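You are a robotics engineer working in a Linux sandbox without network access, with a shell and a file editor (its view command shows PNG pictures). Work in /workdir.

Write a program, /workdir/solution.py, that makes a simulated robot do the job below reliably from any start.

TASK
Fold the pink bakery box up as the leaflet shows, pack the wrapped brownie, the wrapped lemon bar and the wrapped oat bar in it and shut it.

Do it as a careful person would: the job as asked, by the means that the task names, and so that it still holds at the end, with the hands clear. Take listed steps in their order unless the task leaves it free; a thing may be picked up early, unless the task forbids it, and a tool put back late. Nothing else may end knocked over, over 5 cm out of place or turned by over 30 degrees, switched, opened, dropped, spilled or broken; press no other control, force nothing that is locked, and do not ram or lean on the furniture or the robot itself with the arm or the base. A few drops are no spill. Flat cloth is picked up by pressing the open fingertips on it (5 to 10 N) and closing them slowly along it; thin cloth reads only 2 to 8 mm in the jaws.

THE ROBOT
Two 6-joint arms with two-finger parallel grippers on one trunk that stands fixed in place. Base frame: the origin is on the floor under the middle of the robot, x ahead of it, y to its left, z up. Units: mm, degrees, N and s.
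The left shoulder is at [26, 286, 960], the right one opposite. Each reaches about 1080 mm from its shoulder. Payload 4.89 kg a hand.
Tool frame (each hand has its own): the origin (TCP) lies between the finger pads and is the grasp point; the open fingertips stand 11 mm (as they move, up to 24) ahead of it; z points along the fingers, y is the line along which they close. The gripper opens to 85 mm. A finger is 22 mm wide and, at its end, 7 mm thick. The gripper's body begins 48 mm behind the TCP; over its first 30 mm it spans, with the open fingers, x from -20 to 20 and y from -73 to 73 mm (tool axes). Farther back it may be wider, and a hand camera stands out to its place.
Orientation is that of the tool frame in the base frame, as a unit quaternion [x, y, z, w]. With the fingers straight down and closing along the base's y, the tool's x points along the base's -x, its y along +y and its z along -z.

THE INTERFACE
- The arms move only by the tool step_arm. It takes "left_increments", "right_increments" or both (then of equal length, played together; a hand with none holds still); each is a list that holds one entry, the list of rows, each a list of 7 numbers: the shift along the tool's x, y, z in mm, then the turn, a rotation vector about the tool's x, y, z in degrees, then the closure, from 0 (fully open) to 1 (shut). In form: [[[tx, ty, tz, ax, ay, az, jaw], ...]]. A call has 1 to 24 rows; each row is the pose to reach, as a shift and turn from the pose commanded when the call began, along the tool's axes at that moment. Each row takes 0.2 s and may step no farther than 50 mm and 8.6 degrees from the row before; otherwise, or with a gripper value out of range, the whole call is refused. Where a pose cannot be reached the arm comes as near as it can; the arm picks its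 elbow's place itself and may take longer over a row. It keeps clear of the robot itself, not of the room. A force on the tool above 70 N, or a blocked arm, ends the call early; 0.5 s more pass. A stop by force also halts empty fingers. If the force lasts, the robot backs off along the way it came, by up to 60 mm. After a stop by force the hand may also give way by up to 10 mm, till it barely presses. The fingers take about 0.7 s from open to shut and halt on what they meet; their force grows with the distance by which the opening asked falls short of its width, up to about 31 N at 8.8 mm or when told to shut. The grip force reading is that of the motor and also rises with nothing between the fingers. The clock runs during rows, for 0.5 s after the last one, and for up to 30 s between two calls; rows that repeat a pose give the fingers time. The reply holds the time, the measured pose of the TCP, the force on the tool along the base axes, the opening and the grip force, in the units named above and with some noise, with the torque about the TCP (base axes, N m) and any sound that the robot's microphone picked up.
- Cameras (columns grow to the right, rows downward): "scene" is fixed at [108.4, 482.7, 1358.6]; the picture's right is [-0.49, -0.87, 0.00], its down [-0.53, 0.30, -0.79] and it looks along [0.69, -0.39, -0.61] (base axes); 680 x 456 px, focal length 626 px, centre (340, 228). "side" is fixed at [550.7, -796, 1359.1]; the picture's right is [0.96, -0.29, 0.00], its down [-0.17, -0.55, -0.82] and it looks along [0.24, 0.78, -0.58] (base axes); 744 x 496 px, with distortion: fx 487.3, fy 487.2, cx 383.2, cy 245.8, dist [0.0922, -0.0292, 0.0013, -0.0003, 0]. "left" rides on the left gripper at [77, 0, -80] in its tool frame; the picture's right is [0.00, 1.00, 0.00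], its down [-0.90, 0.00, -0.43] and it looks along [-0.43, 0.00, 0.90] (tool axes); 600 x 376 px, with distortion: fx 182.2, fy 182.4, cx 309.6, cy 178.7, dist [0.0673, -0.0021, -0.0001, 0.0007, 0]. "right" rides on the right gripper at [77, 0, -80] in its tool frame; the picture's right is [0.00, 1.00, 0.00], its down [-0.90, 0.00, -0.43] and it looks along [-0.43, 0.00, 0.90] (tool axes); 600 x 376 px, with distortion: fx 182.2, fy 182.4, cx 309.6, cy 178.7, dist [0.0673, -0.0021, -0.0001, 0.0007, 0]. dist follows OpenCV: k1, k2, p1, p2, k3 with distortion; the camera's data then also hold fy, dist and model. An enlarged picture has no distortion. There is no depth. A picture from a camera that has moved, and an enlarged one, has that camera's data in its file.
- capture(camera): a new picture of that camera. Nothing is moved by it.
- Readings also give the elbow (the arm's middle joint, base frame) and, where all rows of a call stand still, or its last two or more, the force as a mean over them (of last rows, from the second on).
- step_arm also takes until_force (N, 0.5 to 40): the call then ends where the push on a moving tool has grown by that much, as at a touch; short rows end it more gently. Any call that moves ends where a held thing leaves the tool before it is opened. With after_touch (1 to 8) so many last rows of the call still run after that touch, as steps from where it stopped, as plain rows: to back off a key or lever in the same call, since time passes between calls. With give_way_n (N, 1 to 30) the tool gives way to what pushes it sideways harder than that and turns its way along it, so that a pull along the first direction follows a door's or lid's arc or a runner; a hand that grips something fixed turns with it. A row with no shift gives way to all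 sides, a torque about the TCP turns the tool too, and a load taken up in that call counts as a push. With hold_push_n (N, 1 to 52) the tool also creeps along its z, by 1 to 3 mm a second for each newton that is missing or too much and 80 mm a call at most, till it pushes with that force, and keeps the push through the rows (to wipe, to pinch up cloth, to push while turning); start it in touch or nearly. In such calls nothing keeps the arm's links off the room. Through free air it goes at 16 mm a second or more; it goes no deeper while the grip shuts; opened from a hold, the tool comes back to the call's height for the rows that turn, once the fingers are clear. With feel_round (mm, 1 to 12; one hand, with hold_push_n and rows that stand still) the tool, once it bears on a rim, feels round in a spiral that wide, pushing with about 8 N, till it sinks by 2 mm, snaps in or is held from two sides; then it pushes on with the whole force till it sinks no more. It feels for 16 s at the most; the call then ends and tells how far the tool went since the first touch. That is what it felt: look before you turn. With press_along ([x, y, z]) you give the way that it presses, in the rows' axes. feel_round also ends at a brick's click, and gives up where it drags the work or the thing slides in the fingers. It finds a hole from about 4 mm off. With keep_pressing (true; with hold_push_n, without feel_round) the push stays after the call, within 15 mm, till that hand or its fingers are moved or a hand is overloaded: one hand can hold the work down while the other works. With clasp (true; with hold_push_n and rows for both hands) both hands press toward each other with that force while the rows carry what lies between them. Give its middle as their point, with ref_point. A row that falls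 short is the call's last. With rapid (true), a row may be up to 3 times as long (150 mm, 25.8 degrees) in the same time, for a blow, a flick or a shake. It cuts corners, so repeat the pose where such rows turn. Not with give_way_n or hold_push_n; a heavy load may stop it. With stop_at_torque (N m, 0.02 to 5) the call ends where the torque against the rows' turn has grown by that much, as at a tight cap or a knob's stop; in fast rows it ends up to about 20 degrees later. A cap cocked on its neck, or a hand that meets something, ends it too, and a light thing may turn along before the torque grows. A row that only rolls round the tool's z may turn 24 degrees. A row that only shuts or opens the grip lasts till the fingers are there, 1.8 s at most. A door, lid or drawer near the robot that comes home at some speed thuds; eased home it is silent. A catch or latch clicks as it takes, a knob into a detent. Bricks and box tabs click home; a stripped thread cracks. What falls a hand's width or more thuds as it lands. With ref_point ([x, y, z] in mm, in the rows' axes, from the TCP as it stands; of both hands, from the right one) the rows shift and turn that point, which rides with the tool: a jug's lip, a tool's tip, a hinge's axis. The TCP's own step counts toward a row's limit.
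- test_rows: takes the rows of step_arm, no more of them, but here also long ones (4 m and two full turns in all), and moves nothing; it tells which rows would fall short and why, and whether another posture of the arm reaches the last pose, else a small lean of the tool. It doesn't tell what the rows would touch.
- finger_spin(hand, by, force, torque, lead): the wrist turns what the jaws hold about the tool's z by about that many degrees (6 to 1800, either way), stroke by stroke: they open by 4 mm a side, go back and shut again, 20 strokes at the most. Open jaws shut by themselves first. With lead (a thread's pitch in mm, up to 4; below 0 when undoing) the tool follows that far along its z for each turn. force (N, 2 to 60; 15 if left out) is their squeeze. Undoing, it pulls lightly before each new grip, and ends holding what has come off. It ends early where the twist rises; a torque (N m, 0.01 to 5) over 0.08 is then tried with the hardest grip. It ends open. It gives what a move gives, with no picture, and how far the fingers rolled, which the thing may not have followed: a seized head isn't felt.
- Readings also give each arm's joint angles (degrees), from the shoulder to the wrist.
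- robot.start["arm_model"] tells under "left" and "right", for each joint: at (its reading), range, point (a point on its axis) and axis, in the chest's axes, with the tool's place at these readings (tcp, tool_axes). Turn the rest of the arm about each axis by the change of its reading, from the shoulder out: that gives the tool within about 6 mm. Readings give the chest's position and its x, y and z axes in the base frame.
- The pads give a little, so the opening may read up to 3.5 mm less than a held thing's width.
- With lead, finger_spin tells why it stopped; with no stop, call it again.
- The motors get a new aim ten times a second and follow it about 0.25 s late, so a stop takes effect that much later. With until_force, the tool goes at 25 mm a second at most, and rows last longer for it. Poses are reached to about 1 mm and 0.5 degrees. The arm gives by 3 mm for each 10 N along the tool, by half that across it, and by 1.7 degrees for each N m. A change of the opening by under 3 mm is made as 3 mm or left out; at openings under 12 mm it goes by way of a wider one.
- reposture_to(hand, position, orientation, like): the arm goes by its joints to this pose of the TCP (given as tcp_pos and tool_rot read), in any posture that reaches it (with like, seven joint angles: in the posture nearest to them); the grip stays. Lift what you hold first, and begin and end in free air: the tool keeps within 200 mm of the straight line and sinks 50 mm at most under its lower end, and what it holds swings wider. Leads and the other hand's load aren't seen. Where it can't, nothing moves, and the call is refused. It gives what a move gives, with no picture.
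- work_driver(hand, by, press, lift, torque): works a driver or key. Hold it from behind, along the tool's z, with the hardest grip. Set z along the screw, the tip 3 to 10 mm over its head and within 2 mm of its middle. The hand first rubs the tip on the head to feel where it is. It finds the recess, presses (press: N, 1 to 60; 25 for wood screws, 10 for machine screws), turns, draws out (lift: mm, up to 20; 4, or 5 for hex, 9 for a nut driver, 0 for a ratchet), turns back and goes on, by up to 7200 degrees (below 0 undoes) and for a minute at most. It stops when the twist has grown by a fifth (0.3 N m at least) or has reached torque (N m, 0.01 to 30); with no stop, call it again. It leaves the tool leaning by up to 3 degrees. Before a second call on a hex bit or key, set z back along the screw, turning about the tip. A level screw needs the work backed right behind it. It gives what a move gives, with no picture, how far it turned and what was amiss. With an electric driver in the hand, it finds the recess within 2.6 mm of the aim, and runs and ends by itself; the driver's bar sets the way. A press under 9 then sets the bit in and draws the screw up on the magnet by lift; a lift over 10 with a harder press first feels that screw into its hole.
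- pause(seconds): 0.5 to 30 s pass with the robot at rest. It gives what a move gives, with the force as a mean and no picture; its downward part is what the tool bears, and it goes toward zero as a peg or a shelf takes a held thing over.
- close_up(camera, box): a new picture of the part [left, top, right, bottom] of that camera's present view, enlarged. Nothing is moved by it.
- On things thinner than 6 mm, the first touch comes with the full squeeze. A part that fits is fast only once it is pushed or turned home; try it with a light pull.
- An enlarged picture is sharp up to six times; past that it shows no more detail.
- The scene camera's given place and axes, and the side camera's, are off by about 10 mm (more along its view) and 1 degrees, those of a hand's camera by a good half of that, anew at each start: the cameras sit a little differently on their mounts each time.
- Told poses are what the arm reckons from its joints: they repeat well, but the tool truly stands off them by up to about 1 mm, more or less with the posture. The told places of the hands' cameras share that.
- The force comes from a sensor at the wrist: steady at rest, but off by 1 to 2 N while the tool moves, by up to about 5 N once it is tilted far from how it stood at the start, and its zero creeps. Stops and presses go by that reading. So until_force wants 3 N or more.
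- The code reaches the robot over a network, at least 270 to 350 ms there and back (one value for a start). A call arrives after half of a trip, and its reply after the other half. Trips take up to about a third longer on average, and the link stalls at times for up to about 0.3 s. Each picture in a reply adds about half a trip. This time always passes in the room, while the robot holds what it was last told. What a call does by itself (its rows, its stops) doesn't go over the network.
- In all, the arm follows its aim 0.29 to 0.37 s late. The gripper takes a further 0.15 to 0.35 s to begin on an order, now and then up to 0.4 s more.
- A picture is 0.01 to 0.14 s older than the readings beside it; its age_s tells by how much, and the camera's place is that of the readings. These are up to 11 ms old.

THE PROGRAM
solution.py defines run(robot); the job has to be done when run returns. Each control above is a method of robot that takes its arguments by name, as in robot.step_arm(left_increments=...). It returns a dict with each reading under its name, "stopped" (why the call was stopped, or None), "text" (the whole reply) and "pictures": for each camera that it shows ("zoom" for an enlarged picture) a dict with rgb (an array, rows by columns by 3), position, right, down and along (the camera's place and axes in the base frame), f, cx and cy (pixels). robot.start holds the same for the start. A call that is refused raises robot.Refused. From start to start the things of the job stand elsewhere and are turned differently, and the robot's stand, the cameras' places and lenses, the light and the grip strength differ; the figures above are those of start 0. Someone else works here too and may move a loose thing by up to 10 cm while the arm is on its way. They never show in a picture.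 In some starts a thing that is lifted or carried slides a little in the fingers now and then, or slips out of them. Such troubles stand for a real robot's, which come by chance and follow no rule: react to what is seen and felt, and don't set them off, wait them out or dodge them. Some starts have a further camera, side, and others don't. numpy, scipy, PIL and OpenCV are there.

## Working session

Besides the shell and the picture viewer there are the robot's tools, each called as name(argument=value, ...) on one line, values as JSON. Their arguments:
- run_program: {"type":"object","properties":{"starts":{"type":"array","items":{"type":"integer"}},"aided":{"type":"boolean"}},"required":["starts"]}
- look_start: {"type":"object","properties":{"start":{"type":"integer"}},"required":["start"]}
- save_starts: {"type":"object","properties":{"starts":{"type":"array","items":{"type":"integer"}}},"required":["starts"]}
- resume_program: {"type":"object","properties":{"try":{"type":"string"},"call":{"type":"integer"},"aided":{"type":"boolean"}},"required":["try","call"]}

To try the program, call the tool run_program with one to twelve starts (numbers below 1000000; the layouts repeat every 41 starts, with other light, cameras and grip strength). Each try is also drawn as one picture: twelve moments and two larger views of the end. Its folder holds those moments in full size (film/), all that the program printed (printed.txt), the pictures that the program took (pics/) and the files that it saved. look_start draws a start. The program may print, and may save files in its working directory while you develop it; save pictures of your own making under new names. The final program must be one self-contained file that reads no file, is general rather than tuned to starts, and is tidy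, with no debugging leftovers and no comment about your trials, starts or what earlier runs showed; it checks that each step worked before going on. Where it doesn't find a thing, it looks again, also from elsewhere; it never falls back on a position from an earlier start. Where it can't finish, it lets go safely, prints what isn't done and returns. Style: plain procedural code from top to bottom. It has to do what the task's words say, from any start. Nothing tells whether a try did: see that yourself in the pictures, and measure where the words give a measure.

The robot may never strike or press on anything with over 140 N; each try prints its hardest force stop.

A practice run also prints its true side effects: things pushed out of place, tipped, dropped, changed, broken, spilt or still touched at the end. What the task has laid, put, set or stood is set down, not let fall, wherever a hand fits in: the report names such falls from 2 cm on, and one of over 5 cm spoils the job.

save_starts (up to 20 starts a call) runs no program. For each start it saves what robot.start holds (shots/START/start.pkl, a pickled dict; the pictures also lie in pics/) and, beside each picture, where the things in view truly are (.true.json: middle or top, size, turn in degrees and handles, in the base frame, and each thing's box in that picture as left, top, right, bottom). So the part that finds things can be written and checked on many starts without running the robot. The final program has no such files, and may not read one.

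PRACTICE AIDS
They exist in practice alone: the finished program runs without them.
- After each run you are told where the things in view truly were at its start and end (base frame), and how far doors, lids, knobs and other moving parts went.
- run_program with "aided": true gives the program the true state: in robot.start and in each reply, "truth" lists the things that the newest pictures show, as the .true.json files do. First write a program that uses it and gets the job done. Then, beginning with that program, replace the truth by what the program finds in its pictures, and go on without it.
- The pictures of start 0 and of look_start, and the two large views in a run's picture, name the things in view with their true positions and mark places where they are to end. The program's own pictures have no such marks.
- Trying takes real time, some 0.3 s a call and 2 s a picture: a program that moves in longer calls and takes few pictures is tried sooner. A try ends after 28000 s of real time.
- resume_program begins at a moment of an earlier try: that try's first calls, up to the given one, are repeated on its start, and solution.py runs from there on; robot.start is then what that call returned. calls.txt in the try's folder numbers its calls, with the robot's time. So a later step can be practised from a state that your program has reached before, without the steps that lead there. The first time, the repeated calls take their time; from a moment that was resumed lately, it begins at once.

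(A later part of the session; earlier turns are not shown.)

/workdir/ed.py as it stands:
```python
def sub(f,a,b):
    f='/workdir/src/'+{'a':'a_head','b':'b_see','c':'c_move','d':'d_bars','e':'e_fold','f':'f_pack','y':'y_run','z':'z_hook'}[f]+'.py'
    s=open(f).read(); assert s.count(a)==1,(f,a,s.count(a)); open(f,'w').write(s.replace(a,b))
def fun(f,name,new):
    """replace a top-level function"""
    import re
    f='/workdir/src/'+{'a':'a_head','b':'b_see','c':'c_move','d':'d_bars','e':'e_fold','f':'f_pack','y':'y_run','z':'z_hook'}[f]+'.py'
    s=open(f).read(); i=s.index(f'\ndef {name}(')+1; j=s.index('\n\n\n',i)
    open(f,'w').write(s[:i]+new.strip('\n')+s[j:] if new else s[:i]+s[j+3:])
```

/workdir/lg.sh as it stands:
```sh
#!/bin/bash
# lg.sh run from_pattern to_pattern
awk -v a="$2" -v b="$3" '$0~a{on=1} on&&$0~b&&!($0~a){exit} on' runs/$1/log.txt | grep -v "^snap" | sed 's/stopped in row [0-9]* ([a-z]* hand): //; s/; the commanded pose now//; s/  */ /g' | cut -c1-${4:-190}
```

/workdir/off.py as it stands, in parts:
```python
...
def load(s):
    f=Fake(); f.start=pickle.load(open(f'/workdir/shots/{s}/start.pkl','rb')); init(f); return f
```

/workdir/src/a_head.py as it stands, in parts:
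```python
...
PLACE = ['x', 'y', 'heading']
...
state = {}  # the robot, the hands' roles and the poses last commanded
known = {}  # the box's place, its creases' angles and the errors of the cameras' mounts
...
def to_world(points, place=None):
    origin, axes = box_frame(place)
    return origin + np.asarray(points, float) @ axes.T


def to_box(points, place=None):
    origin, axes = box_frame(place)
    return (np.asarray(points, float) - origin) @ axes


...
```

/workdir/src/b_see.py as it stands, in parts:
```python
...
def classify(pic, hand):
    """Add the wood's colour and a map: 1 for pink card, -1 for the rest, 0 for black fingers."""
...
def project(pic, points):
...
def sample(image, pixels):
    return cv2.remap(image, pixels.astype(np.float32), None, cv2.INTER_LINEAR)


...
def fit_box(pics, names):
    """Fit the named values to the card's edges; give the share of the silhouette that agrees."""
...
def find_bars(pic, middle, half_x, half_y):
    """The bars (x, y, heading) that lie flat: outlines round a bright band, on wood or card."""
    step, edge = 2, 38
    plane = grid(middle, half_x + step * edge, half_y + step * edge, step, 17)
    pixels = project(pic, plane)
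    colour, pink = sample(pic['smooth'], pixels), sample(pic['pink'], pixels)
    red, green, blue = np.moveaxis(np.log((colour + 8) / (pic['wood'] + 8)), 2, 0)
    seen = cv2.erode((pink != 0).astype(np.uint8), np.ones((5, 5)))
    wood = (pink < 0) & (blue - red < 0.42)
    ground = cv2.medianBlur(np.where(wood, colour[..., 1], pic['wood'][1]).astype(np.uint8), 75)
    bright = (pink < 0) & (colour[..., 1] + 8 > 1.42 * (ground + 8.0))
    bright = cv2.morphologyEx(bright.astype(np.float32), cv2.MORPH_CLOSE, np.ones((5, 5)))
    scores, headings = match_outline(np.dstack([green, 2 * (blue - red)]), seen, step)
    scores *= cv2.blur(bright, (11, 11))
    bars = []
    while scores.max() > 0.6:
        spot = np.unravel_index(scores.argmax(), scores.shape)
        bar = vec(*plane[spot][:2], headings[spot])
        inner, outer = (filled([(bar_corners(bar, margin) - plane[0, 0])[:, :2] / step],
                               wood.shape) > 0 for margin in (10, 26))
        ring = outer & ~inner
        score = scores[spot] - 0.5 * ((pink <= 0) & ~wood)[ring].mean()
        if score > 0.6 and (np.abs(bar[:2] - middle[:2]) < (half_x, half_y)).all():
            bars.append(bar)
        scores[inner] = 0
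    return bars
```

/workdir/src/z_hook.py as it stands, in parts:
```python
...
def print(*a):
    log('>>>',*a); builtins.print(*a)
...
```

```bash
cd /workdir && for r in 034_start12 034_start35 032_start24; do echo "--- $r"; awk '/=== pack/{on=1} on' runs/$r/log.txt | grep -v "^snap" | sed 's/stopped in row [0-9]* ([a-z]* hand): //; s/; the commanded pose now//; s/  */ /g' | cut -c1-230 | awk '{a[NR]=$0} END{for(i=1;i<=NR;i++) if(a[i]~/carry\].*\/0\.0/){for(j=i-4;j<i+22&&j<=NR;j++)print a[j]; exit}}'; done
```

```text
--- 034_start12
[283 828s pick_up] R[-2.9,-381.9,4.8] F=[-0.4,-0.2,0.3] g=37.2/1.1 
[284 830s pick_up] R[-3.0,-382.1,47.0] F=[-0.8,-0.3,-2.2] g=37.2/0.5 
holds True
true bars {'brownie': ([-3.0, -383.0, 51.0], -30, 0), 'lemon': ([34.0, 1.0, 12.0], 0, 0), 'oat': ([-21.0, 455.0, 9.0], 30, 0)}
[289 842s carry] R[-33.0,-0.2,43.7] F=[-1.0,-0.1,-0.6] g=36.7/0.0 BW=21
holds True
true bars {'brownie': ([-23.0, -167.0, 9.0], -40, 0), 'lemon': ([34.0, 3.0, 12.0], 0, 0), 'oat': ([-21.0, 455.0, 9.0], 30, 0)}
[291 844s carry] R[-33.3,-0.2,25.6] F=[-0.4,-0.2,-0.4] g=36.7/0.0 
[292 847s set_down] R[-32.9,-0.2,7.3] F=[-0.7,0.1,-0.6] g=36.7/0.0 
[293 849s set_down] R[-32.9,-0.2,8.3] F=[-0.6,0.3,-0.7] g=44.9/0.0 
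[294 850s set_down] R[-33.1,-0.6,83.4] F=[-0.7,-0.1,-1.0] g=44.9/0.0 
fit#[35] q=0.66 [715.5, -106.9, 89.6] err=[2.5, -1.9, 0.6] 
fit#[35] q=0.79 [715.2, -104.6, 89.5] err=[2.2, 0.4, 0.5] {'back wall': 21} 
bars#36 [696, 348, 118]e(1,0,-2)
bars#37 [692, -274, 52]e(0,0,2) [752, -104, 90]e(3,1,0)
bars#38 [694, -274, 48]e(2,0,-2)
bars#39 
bars#40 [694, -274, 48]e(2,0,-2)
bars#41 
bars#42 [692, -274, 50]e(0,0,0)
bars#43 
>>> a bar was not where it had been seen.
[313 894s let_go] L[-57.9,331.1,209.9] F=[-0.1,0.6,-0.5] g=44.9/0.1 
[314 897s let_go] R[-21.8,-170.0,126.8] F=[-1.1,-0.2,-1.7] g=84.8/0.1 
fit#[44] q=0.80 [715.1, -104.3, 89.5] err=[2.1, 0.7, 0.5] 
fit#[44] q=0.78 [715.1, -104.3, 89.5] err=[2.1, 0.7, 0.5] {'back wall': 21} 
--- 034_start35
[344 935s pick_up] R[75.6,-298.0,4.0] F=[1.3,0.1,1.0] g=39.3/3.2 
[345 938s pick_up] R[75.5,-298.0,46.6] F=[1.4,0.0,-1.2] g=39.3/3.4 
holds True
true bars {'brownie': ([32.0, -3.0, 12.0], 1, 0), 'lemon': ([75.0, -299.0, 51.0], 8, 0), 'oat': ([182.0, 332.0, 9.0], 38, 0)}
[350 952s carry] R[-33.3,-0.1,44.2] F=[0.5,0.6,0.1] g=38.5/0.0 
holds True
true bars {'brownie': ([32.0, -3.0, 12.0], 1, 0), 'lemon': ([12.0, -134.0, 9.0], -76, 0), 'oat': ([182.0, 332.0, 9.0], 38, 0)}
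[352 953s carry] R[-33.0,0.1,25.5] F=[0.5,0.8,0.4] g=38.5/0.1 
[353 956s set_down] R[-32.8,0.3,7.6] F=[0.3,1.0,-0.3] g=38.5/0.0 
[354 958s set_down] R[-32.8,0.3,8.5] F=[0.3,0.9,0.3] g=45.2/0.1 
[355 959s set_down] R[-32.9,0.3,83.9] F=[0.4,1.0,-1.0] g=45.2/0.0 
fit#[44] q=0.82 [736.9, -110.7, 92.4] err=[3.9, 1.3, 0.4] 
fit#[44] q=0.82 [736.9, -110.7, 92.4] err=[3.9, 1.3, 0.4] {'back wall': 14} 
bars#45 [906, 230, 130]e(1,1,0)
bars#46 [756, -246, 18]e(2,-2,2)
bars#47 [756, -248, 18]e(2,-4,2)
bars#48 
bars#49 [756, -246, 16]e(2,-2,0)
bars#50 
bars#51 [756, -246, 16]e(2,-2,0)
bars#52 
>>> a bar was not where it had been seen.
[374 1001s let_go] L[-62.4,334.1,209.5] F=[1.0,1.0,-0.1] g=44.7/0.1 
[375 1004s let_go] R[13.3,-136.1,126.3] F=[0.5,0.9,-0.6] g=85.3/0.0 
fit#[53] q=0.82 [737.0, -110.8, 92.4] err=[4.0, 1.2, 0.4] 
fit#[53] q=0.83 [736.9, -110.7, 92.4] err=[3.9, 1.3, 0.4] {'back wall': 14} 
--- 032_start24
[98 770s pick_up] R[18.8,-306.4,5.7] F=[0.5,-0.3,0.4] g=39.1/1.0 
[99 772s pick_up] R[18.9,-306.2,47.0] F=[0.2,0.1,-0.7] g=39.1/0.7 
holds True
true bars {'brownie': ([18.0, -307.0, 48.0], 83, 0), 'lemon': ([195.0, -267.0, 9.0], -87, 0), 'oat': ([224.0, 464.0, 9.0], -35, 0)}
[103 783s carry] R[32.7,1.0,44.6] F=[0.5,-0.2,0.2] g=38.8/0.0 
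holds True
true bars {'brownie': ([32.0, 1.0, 12.0], 1, 0), 'lemon': ([195.0, -267.0, 9.0], -87, 0), 'oat': ([224.0, 464.0, 9.0], -35, 0)}
[105 785s carry] R[32.7,1.0,26.6] F=[0.1,0.1,-0.1] g=38.8/0.2 
[106 787s set_down] R[33.0,0.8,19.8] e=[0,1,12] F=[0.4,-0.2,0.7] g=38.8/0.4 touch 
[107 789s set_down] R[33.1,0.9,21.0] F=[0.5,0.2,0.3] g=44.8/0.1 
[108 791s set_down] R[33.0,0.9,95.7] F=[-0.3,0.1,-0.2] g=44.8/0.0 
fit#[11] q=0.91 [714.0, -105.4, 90.8] err=[2.0, 1.6, -0.2] 
fit#[11] q=0.92 [714.0, -105.6, 90.8] err=[2.0, 1.4, -0.2] {'back wall': 7} 
bars#12 [912, -368, 4]e(-1,2,0)
bars#13 [912, -368, 2]e(-1,2,-2)
[116 807s pick_up] R[193.3,-265.8,32.6] F=[0.1,-0.2,-0.2] g=66.9/0.1 
[117 810s pick_up] R[193.8,-265.9,12.6] F=[0.0,0.1,0.2] g=66.9/0.0 
[118 813s pick_up] R[193.6,-265.8,5.4] F=[0.5,-0.4,0.4] g=39.9/3.4 
[119 816s pick_up] R[193.4,-265.8,47.1] F=[0.4,0.2,-0.7] g=39.9/2.2 
holds True
true bars {'brownie': ([32.0, 1.0, 12.0], 1, 0), 'lemon': ([194.0, -266.0, 51.0], -87, 0), 'oat': ([225.0, 464.0, 9.0], -35, 0)}
[123 827s carry] R[-33.2,-0.3,43.9] F=[0.3,-0.4,-0.4] g=39.9/2.1 
holds True
true bars {'brownie': ([32.0, 1.0, 12.0], 1, 0), 'lemon': ([-33.0, 1.0, 48.0], 1, 0), 'oat': ([225.0, 464.0, 9.0], -35, 0)}
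[125 829s carry] R[-32.7,-0.3,25.8] F=[0.5,-0.0,-0.5] g=39.9/2.9 
[126 831s set_down] R[-33.3,0.3,8.2] F=[-0.1,0.2,-0.5] g=39.5/2.5 
```

```bash
cd /workdir && cat /tmp/dbg.py; cat tb.py; grep -h "left the tool" runs/034_start12/calls.txt | head -3; head -3 runs/034_start12/calls.txt; cat runs/034_start12/printed.txt
```

```text
import pickle,glob,numpy as np,sys,time
src=''.join(open(f).read() for f in sorted(glob.glob('src/[a-y]_*.py')))
src=src.replace("        if score > 0.6 and","        print('   cand',np.round(bar),round(float(scores[spot]),2),round(float(score),2))\n        if score > 0.6 and").replace("    bars = []\n    while scores.max() > 0.6","    bars = []; global DB; DB=(colour,bright,pink)\n    while scores.max() > 0.4")
exec(src)
from PIL import Image
ims=[]
for f in sys.argv[1:]:
    p,hand,kn,mir,truth,w=pickle.load(open(f'runs/{f}.pkl','rb')); known.update(kn); state['mirror']=mir
    T=[vec(*t['centre'][:2],t['yaw']) for t in truth if t['name'].startswith('wrapped') and t['centre'][2]<750.5]
    b=min(T,key=lambda t:np.linalg.norm(t[:2]-p['position'][:2])); print(f,np.round(T).tolist(),w)
    t=time.time(); find_bars(classify(p,hand),b,130,130); print(time.time()-t)
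    c,br,pk=DB; m=np.dstack([br*255,(pk>0)*160,(pk==0)*200]).astype(np.uint8)
    ims.append(np.vstack([np.clip(c,0,255).astype(np.uint8),m]))
Image.fromarray(np.hstack(ims)).resize((len(ims)*414,828)).save('/tmp/o.png')
import pickle,glob,numpy as np,time,sys
from multiprocessing import Pool
exec(''.join(open(f).read() for f in sorted(glob.glob('src/[a-y]_*.py'))))
if len(sys.argv)>2: exec(open(sys.argv[2]).read())
def one(f):
    p,hand,kn,mir,truth,w=pickle.load(open(f,'rb')); known.update(kn); state['mirror']=mir
    if not truth or 'holds_bar' in w or 'look' in w or 'calibrate' in w or 'back_wall' in w[0]: return
    T=[vec(*t['centre'][:2],t['yaw']) for t in truth if t['name'].startswith('wrapped') and t['centre'][2]<750.5]
    if not T: return
    pic=classify(p,hand)
    if p['position'][2]>1150:
        side=1 if hand=='left' else -1; s=find_bars(pic,(820, side * 340), 300, 350); want=[t for t in T if t[1]*side>0]; kind='survey'
    elif 'pick_up' in w or 'hover_over' in w or 'run' in w and p['position'][2]>870:
        b=min(T,key=lambda t:np.linalg.norm(t[:2]-p['position'][:2])); s=find_bars(pic,b,130,130); want=[b]; kind='high' if p['position'][2]>930 else 'low'
    else: return
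    miss=[t for t in want if not any(np.linalg.norm((x-t)[:2])<20 for x in s)]
    false=[x for x in s if not any(np.linalg.norm((x-t)[:2])<20 for t in T)]
    errs=[(np.linalg.norm((x-t)[:2]),abs(wrap(x[2]-t[2],180))) for t in want for x in s if np.linalg.norm((x-t)[:2])<20]
    return f[5:-4],kind,miss,false,errs
if __name__=='__main__':
    R=[r for r in Pool(8).map(one,sorted(glob.glob(sys.argv[1]+'/c*.pkl'))) if r]
    for kind in ('survey','high','low'):
        rr=[r for r in R if r[1]==kind]; E=np.array([e for r in rr for e in r[4]])
        if not len(E): continue
        print(kind,len(rr),'pos 50/95/max',np.percentile(E[:,0],[50,95,100]).round(1),'ang',np.percentile(E[:,1],[50,95,100]).round(1))
        print('  miss',[r[0] for r in rr if r[2]][:14],sum(len(r[2]) for r in rr)); print('  false',[(r[0],np.round(r[3][0]).tolist()) for r in rr if r[3]][:8],sum(len(r[3]) for r in rr))
        print('  bad',[(r[0],np.round(e,1).tolist()) for r in rr for e in r[4] if e[0]>(10 if kind=='survey' else 4) or e[1]>(8 if kind=='survey' else 4)][:8])
1 2.5 s step_arm
2 2.9 s capture
3 3.5 s capture
a bar was not where it had been seen.
a bar was not where it had been seen.
a bar was not where it had been seen.
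a bar could not be laid in the box.
Not done: pack the bars, shut the lid
```

```bash
cd /workdir && cat > /tmp/cov.py <<'E'
import pickle,glob,numpy as np,sys
exec(''.join(open(f).read() for f in sorted(glob.glob('src/[a-y]_*.py'))))
from PIL import Image
ims=[];im2=[]
for f in sorted(glob.glob('runs/03[34]*/c*.pkl')):
    p,hand,kn,mir,truth,w=pickle.load(open(f,'rb')); known.update(kn); state['mirror']=mir
    if 'look' in w and known['flap']>35 and not known['lid'] and truth:
        pic=classify(p,hand); fit_box([pic],PLACE+['back wall'])
        n=sum(np.abs(to_box(t['centre'])[:2]).max()<80 for t in truth if t['name'].startswith('wrapped'))
        u,v=np.meshgrid(np.arange(-86,87,2),np.arange(-76,81,2))
        px=project(pic,to_world(np.dstack([u,v,np.full(u.shape,20)])))
        pk=sample(pic['pink'],px); col=sample(pic['smooth'],px)
        print(f[5:],n,round((pk<0).sum()*4/4000,2),round((pk==0).sum()*4/4000,2),np.round(to_box(pic['position'])))
        ims.append(np.vstack([np.clip(col,0,255).astype(np.uint8),np.dstack([(pk<0)*255,(pk>0)*100,(pk==0)*255]).astype(np.uint8)]))
k=12
while len(ims)%k: ims.append(ims[0]*0)
Image.fromarray(np.vstack([np.hstack(ims[i:i+k]) for i in range(0,len(ims),k)])).save('/tmp/o.png')
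E
python3 /tmp/cov.py
```

```text
033_start24/c02.pkl 0 0.0 0.11 [-58.  50. 342.]
033_start24/c07.pkl 1 0.84 0.1 [-57.  52. 342.]
033_start24/c12.pkl 2 1.93 0.1 [-58.  51. 341.]
033_start24/c17.pkl 3 3.03 0.43 [-58.  51. 342.]
034_start0/c25.pkl 0 0.0 0.11 [-56.  51. 341.]
034_start0/c27.pkl 0 0.0 0.11 [-57.  51. 342.]
034_start0/c29.pkl 0 0.0 0.06 [-58.  49. 341.]
034_start0/c34.pkl 1 0.81 0.14 [-57.  52. 342.]
034_start0/c39.pkl 2 1.95 0.11 [-57.  51. 341.]
034_start0/c44.pkl 3 3.01 0.46 [-59.  51. 342.]
034_start11/c24.pkl 0 0.0 0.0 [-57.  46. 342.]
034_start11/c26.pkl 0 0.0 0.0 [-60.  46. 342.]
034_start11/c31.pkl 1 1.14 0.0 [-56.  49. 342.]
034_start11/c36.pkl 2 2.0 0.05 [-57.  48. 341.]
034_start11/c41.pkl 3 3.2 0.5 [-56.  48. 342.]
034_start12/c23.pkl 0 0.0 0.04 [-56.  51. 342.]
034_start12/c25.pkl 0 0.0 0.04 [-58.  48. 342.]
034_start12/c30.pkl 1 1.12 0.05 [-56.  50. 342.]
034_start12/c35.pkl 1 1.12 0.05 [-56.  47. 341.]
034_start12/c44.pkl 1 1.12 0.04 [-57.  49. 342.]
034_start12/c53.pkl 1 1.12 0.05 [-56.  49. 341.]
034_start12/c62.pkl 1 1.11 0.06 [-55.  51. 341.]
034_start14/c23.pkl 0 0.0 0.0 [-57.  48. 342.]
034_start14/c25.pkl 0 0.0 0.0 [-54.  48. 342.]
034_start14/c30.pkl 1 1.12 0.05 [-57.  47. 341.]
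034_start14/c35.pkl 2 2.0 0.05 [-56.  48. 341.]
034_start14/c46.pkl 3 3.07 0.47 [-57.  49. 343.]
034_start31/c29.pkl 0 0.0 0.1 [-59.  46. 342.]
034_start31/c34.pkl 1 1.08 0.1 [-57.  46. 342.]
034_start31/c39.pkl 2 2.18 0.1 [-57.  47. 342.]
034_start31/c44.pkl 3 3.08 0.47 [-57.  46. 342.]
034_start35/c32.pkl 0 0.0 0.0 [-61.  52. 342.]
034_start35/c34.pkl 0 0.0 0.06 [-56.  52. 341.]
034_start35/c39.pkl 1 0.83 0.01 [-57.  52. 341.]
034_start35/c44.pkl 1 0.82 0.06 [-57.  53. 342.]
034_start35/c53.pkl 1 0.81 0.07 [-54.  54. 342.]
034_start35/c62.pkl 1 0.82 0.07 [-57.  54. 340.]
034_start35/c71.pkl 1 0.82 0.06 [-55.  54. 341.]
```

View /tmp/o.png

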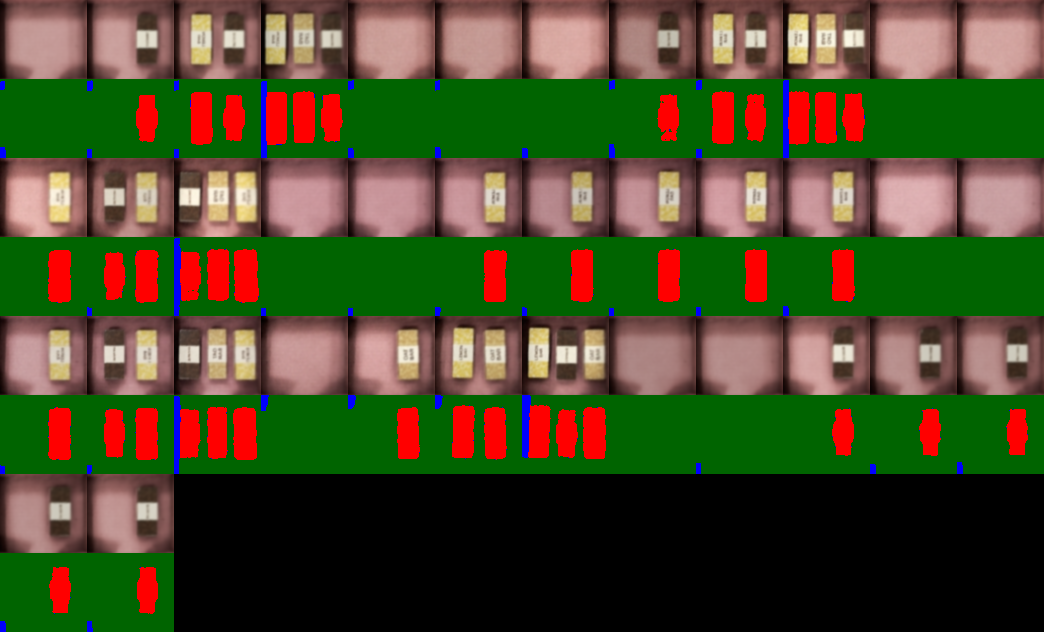

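```bash
cd /workdir && cat > /tmp/hb.py <<'E'
import pickle,glob,numpy as np,sys
exec(''.join(open(f).read() for f in sorted(glob.glob('src/[a-y]_*.py'))))
from PIL import Image
ims=[]
for f in ['034_start12/c34','034_start35/c43','034_start12/c29','034_start12/c39','034_start35/c48','034_start35/c47']:
    p,hand,kn,mir,truth,w=pickle.load(open(f'runs/{f}.pkl','rb')); known.update(kn); state['mirror']=mir
    pic=classify(p,hand); print(f,w,pic['wood'])
    r=pic['smooth'][...,0]/pic['wood'][0]
    m=np.dstack([(r<0.36)*255,(r<0.25)*255,(r<0.18)*255]).astype(np.uint8)
    ims.append(np.vstack([p['rgb'],m]))
Image.fromarray(np.vstack([np.hstack(ims[:3]),np.hstack(ims[3:])])).resize((1350,1128)).save('/tmp/o.png')
E
python3 /tmp/hb.py
```

```text
034_start12/c34 ['holds_bar', 'holds_bar'] [71.02032  46.54343  34.618183]
034_start35/c43 ['holds_bar', 'holds_bar'] [70.81058  46.71717  31.293476]
034_start12/c29 ['holds_bar', 'holds_bar'] [70.2226   46.62969  32.262257]
034_start12/c39 ['hover_over', 'pick_up'] [71.09951  47.2187   31.973238]
034_start35/c48 ['hover_over', 'pick_up'] [68.06984  46.54651  29.319168]
034_start35/c47 ['hover_over', 'pick_up'] [74.57645  51.097683 32.250103]
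```

View /tmp/o.png

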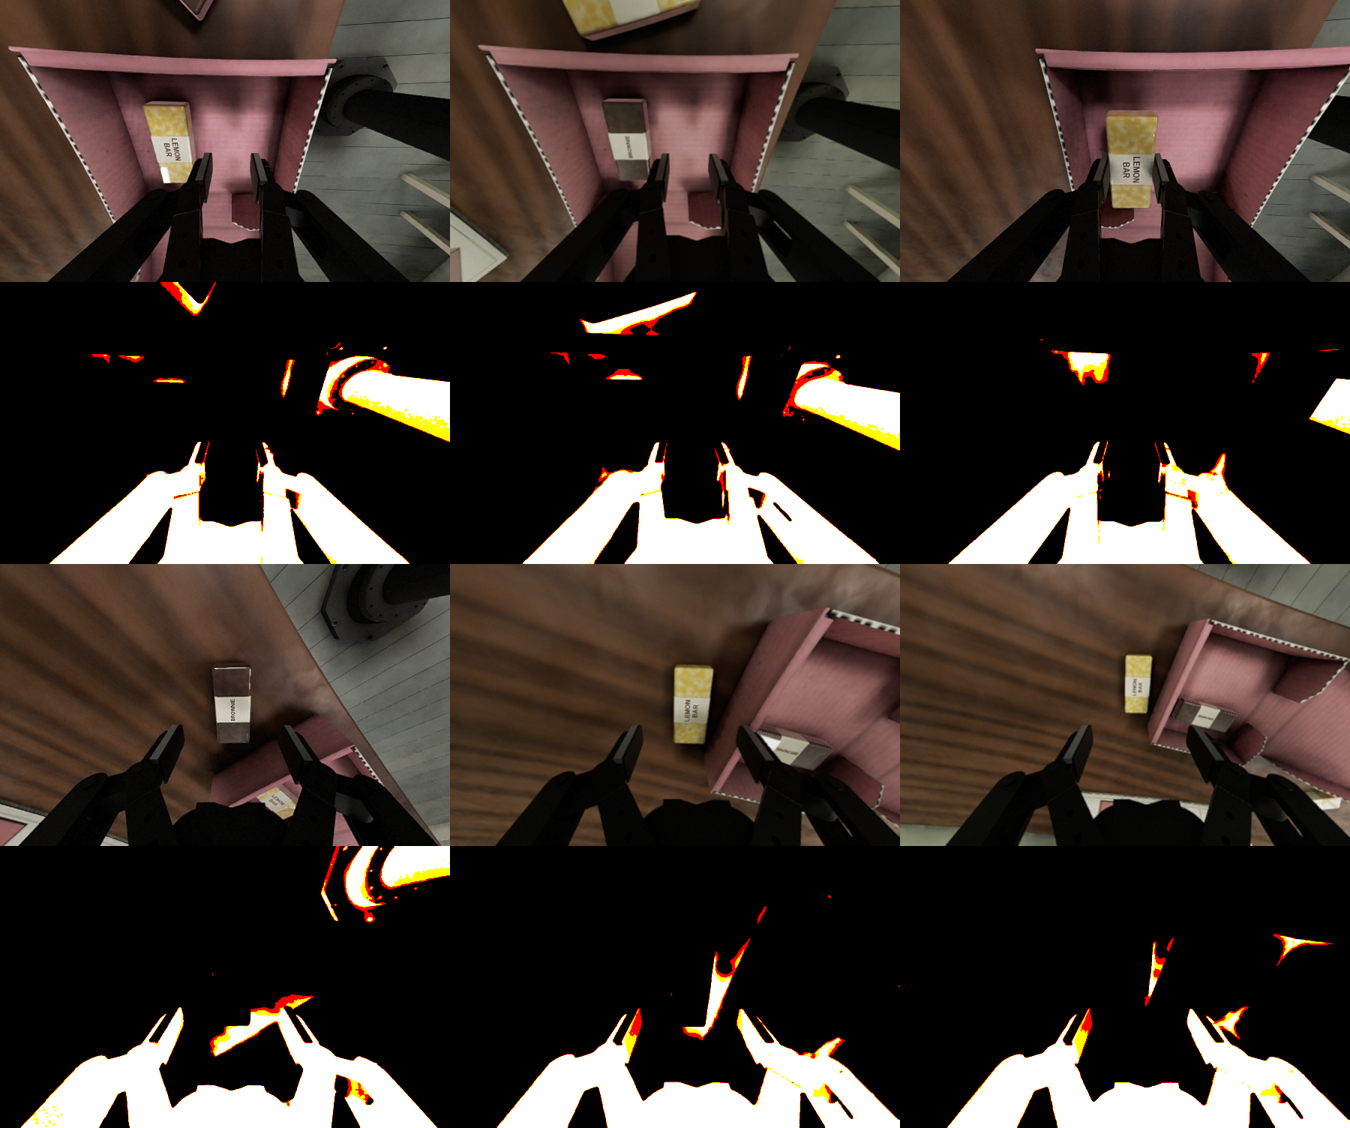

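```bash
cd /workdir && ./lg.sh 034_start35 "=== fold_flap" "=== pack" 260 | head -50; grep -n "reach" runs/034_start35/calls.txt | head
```

```text
=== fold_flap at call 278 t=767
[281 776s pin] R[-0.5,184.6,8.9] F=[1.1,0.7,0.3] g=45.2/0.0 
[282 778s pin] R[0.9,184.6,7.6] F=[-4.5,-0.3,33.5] g=46.8/7.3 
[284 785s get_behind] L[-0.4,326.8,15.0] F=[0.6,0.7,-0.3] g=45.2/0.1 
[285 790s take_flap] L[-0.2,282.5,37.0] F=[0.1,2.7,-0.6] g=27.3/1.1 LF=101
[286 793s take_flap] L[-0.2,302.4,23.8] F=[0.7,2.2,1.2] g=3.1/39.7 LF=90
[290 800s pin] R[-0.6,0.5,8.5] F=[0.0,1.3,2.8] g=44.7/0.1 
[291 803s pin] R[-0.1,0.7,7.8] F=[-7.1,2.9,36.8] g=46.3/10.3 
[293 810s fold_flap] L[2.4,124.1,230.0] e=[3,6,-1] F=[5.9,-1.1,-9.2] g=2.9/39.5 left hand out of reach, approached as far as the arm can: ro LBE=88 BW=72 RBE=88 LF=45 WT=92
>>> a pose is out of reach.
[295 815s let_go] L[2.3,121.2,232.5] F=[0.6,1.2,-0.9] g=46.0/0.0 LBE=83 BW=11 L=-2 RBE=84
[296 818s let_go] R[-1.2,1.1,62.1] e=[-2,1,-16] F=[1.1,0.7,-0.1] g=47.3/0.1 
fit#[32] q=0.65 [736.8, -111.0, 92.3] err=[3.8, 1.0, 0.3] LF=48
fit#[32] q=0.84 [736.8, -111.0, 92.3] err=[3.8, 1.0, 0.3] {'back wall': 11, 'flap': 55} 
=== fold_flap at call 298 t=823
[301 832s pin] R[-0.0,185.0,8.4] F=[0.3,0.2,1.8] g=45.2/0.0 L=-0
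[302 835s pin] R[0.7,185.1,7.6] F=[-6.4,0.7,36.5] g=46.8/11.4 
[304 840s get_behind] L[2.9,322.5,34.4] e=[3,5,6] F=[0.3,0.6,-0.3] g=46.0/0.1 
[305 844s take_flap] L[2.1,286.3,41.4] e=[2,4,5] F=[1.0,0.5,-0.6] g=26.0/0.0 
[306 848s take_flap] L[2.1,307.9,29.1] e=[2,5,6] F=[0.8,0.1,-0.4] g=0.0/32.9 
>>> the flap was not between the fingers.
[308 852s let_go] L[2.1,307.4,101.7] F=[0.5,0.2,-0.9] g=46.0/0.1 LF=42
[309 855s let_go] R[0.0,184.9,59.9] e=[-1,0,-18] F=[0.4,0.6,0.1] g=47.3/0.1 BW=15
fit#[34] q=0.73 [736.7, -111.1, 92.5] err=[3.7, 0.9, 0.5] 
fit#[34] q=0.85 [736.8, -111.1, 92.4] err=[3.8, 0.9, 0.4] {'back wall': 14, 'flap': 45} 
```

```bash
cd /workdir && PYTHONPATH=/workdir python3 - <<'E'
from ed import *
sub('b',"""    seen = cv2.erode((pink != 0).astype(np.uint8), np.ones((5, 5)))
""","""    fingers = (pink == 0) & (pixels[..., 1] > 320 - 1.7 * np.abs(pixels[..., 0] - pic['cx']))
    seen = cv2.erode((~fingers & (colour[..., 0] > 0)).astype(np.uint8), np.ones((5, 5)))
""")
sub('b',"""0.5 * ((pink <= 0) & ~wood)[ring].mean()""","""0.5 * ((seen == 0) | (pink < 0) & ~wood)[ring].mean()""")
E
sed -i 's/Pool(8)/Pool(2)/' tb.py; time python3 tb.py 'runs/0[23][245689]_*'
```

```text
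survey 98 pos 50/95/max [ 5.7 14.4 15. ] ang [1. 2. 3.]
  miss [] 0
  false [('034_start12/c37', [752.0, -104.0, 90.0]), ('034_start12/c46', [752.0, -104.0, 90.0]), ('034_start12/c55', [752.0, -104.0, 90.0]), ('034_start12/c64', [752.0, -104.0, 90.0]), ('034_start35/c64', [772.0, -118.0, 92.0])] 5
  bad [('025_start31/c02', [15.0, 1.0]), ('025_start31/c02', [14.4, 1.0]), ('025_start35/c02', [12.8, 1.0]), ('025_start35/c02', [12.8, 0.0]), ('025_start7/c01', [12.2, 0.0]), ('026_start35/c02', [12.8, 1.0]), ('026_start35/c02', [12.8, 0.0]), ('028_start14/c02', [14.0, 1.0])]
high 102 pos 50/95/max [2.  6.3 8.9] ang [1. 2. 2.]
  miss [] 0
  false [] 0
  bad [('025_start12/c04', [4.5, 1.0]), ('025_start31/c04', [6.3, 1.0]), ('025_start31/c05', [8.2, 1.0]), ('025_start35/c04', [6.3, 0.0]), ('025_start35/c05', [5.7, 1.0]), ('025_start35/c06', [5.7, 1.0]), ('025_start35/c09', [8.2, 0.0]), ('025_start35/c12', [6.3, 1.0])]
low 86 pos 50/95/max [2.  2.8 6.3] ang [1. 2. 2.]
  miss [] 0
  false [('034_start0/c10', [805.0, -407.0, 32.0])] 1
  bad [('025_start7/c05', [6.3, 0.0])]
real	3m41.016s
user	6m30.529s
sys	0m15.185s
```

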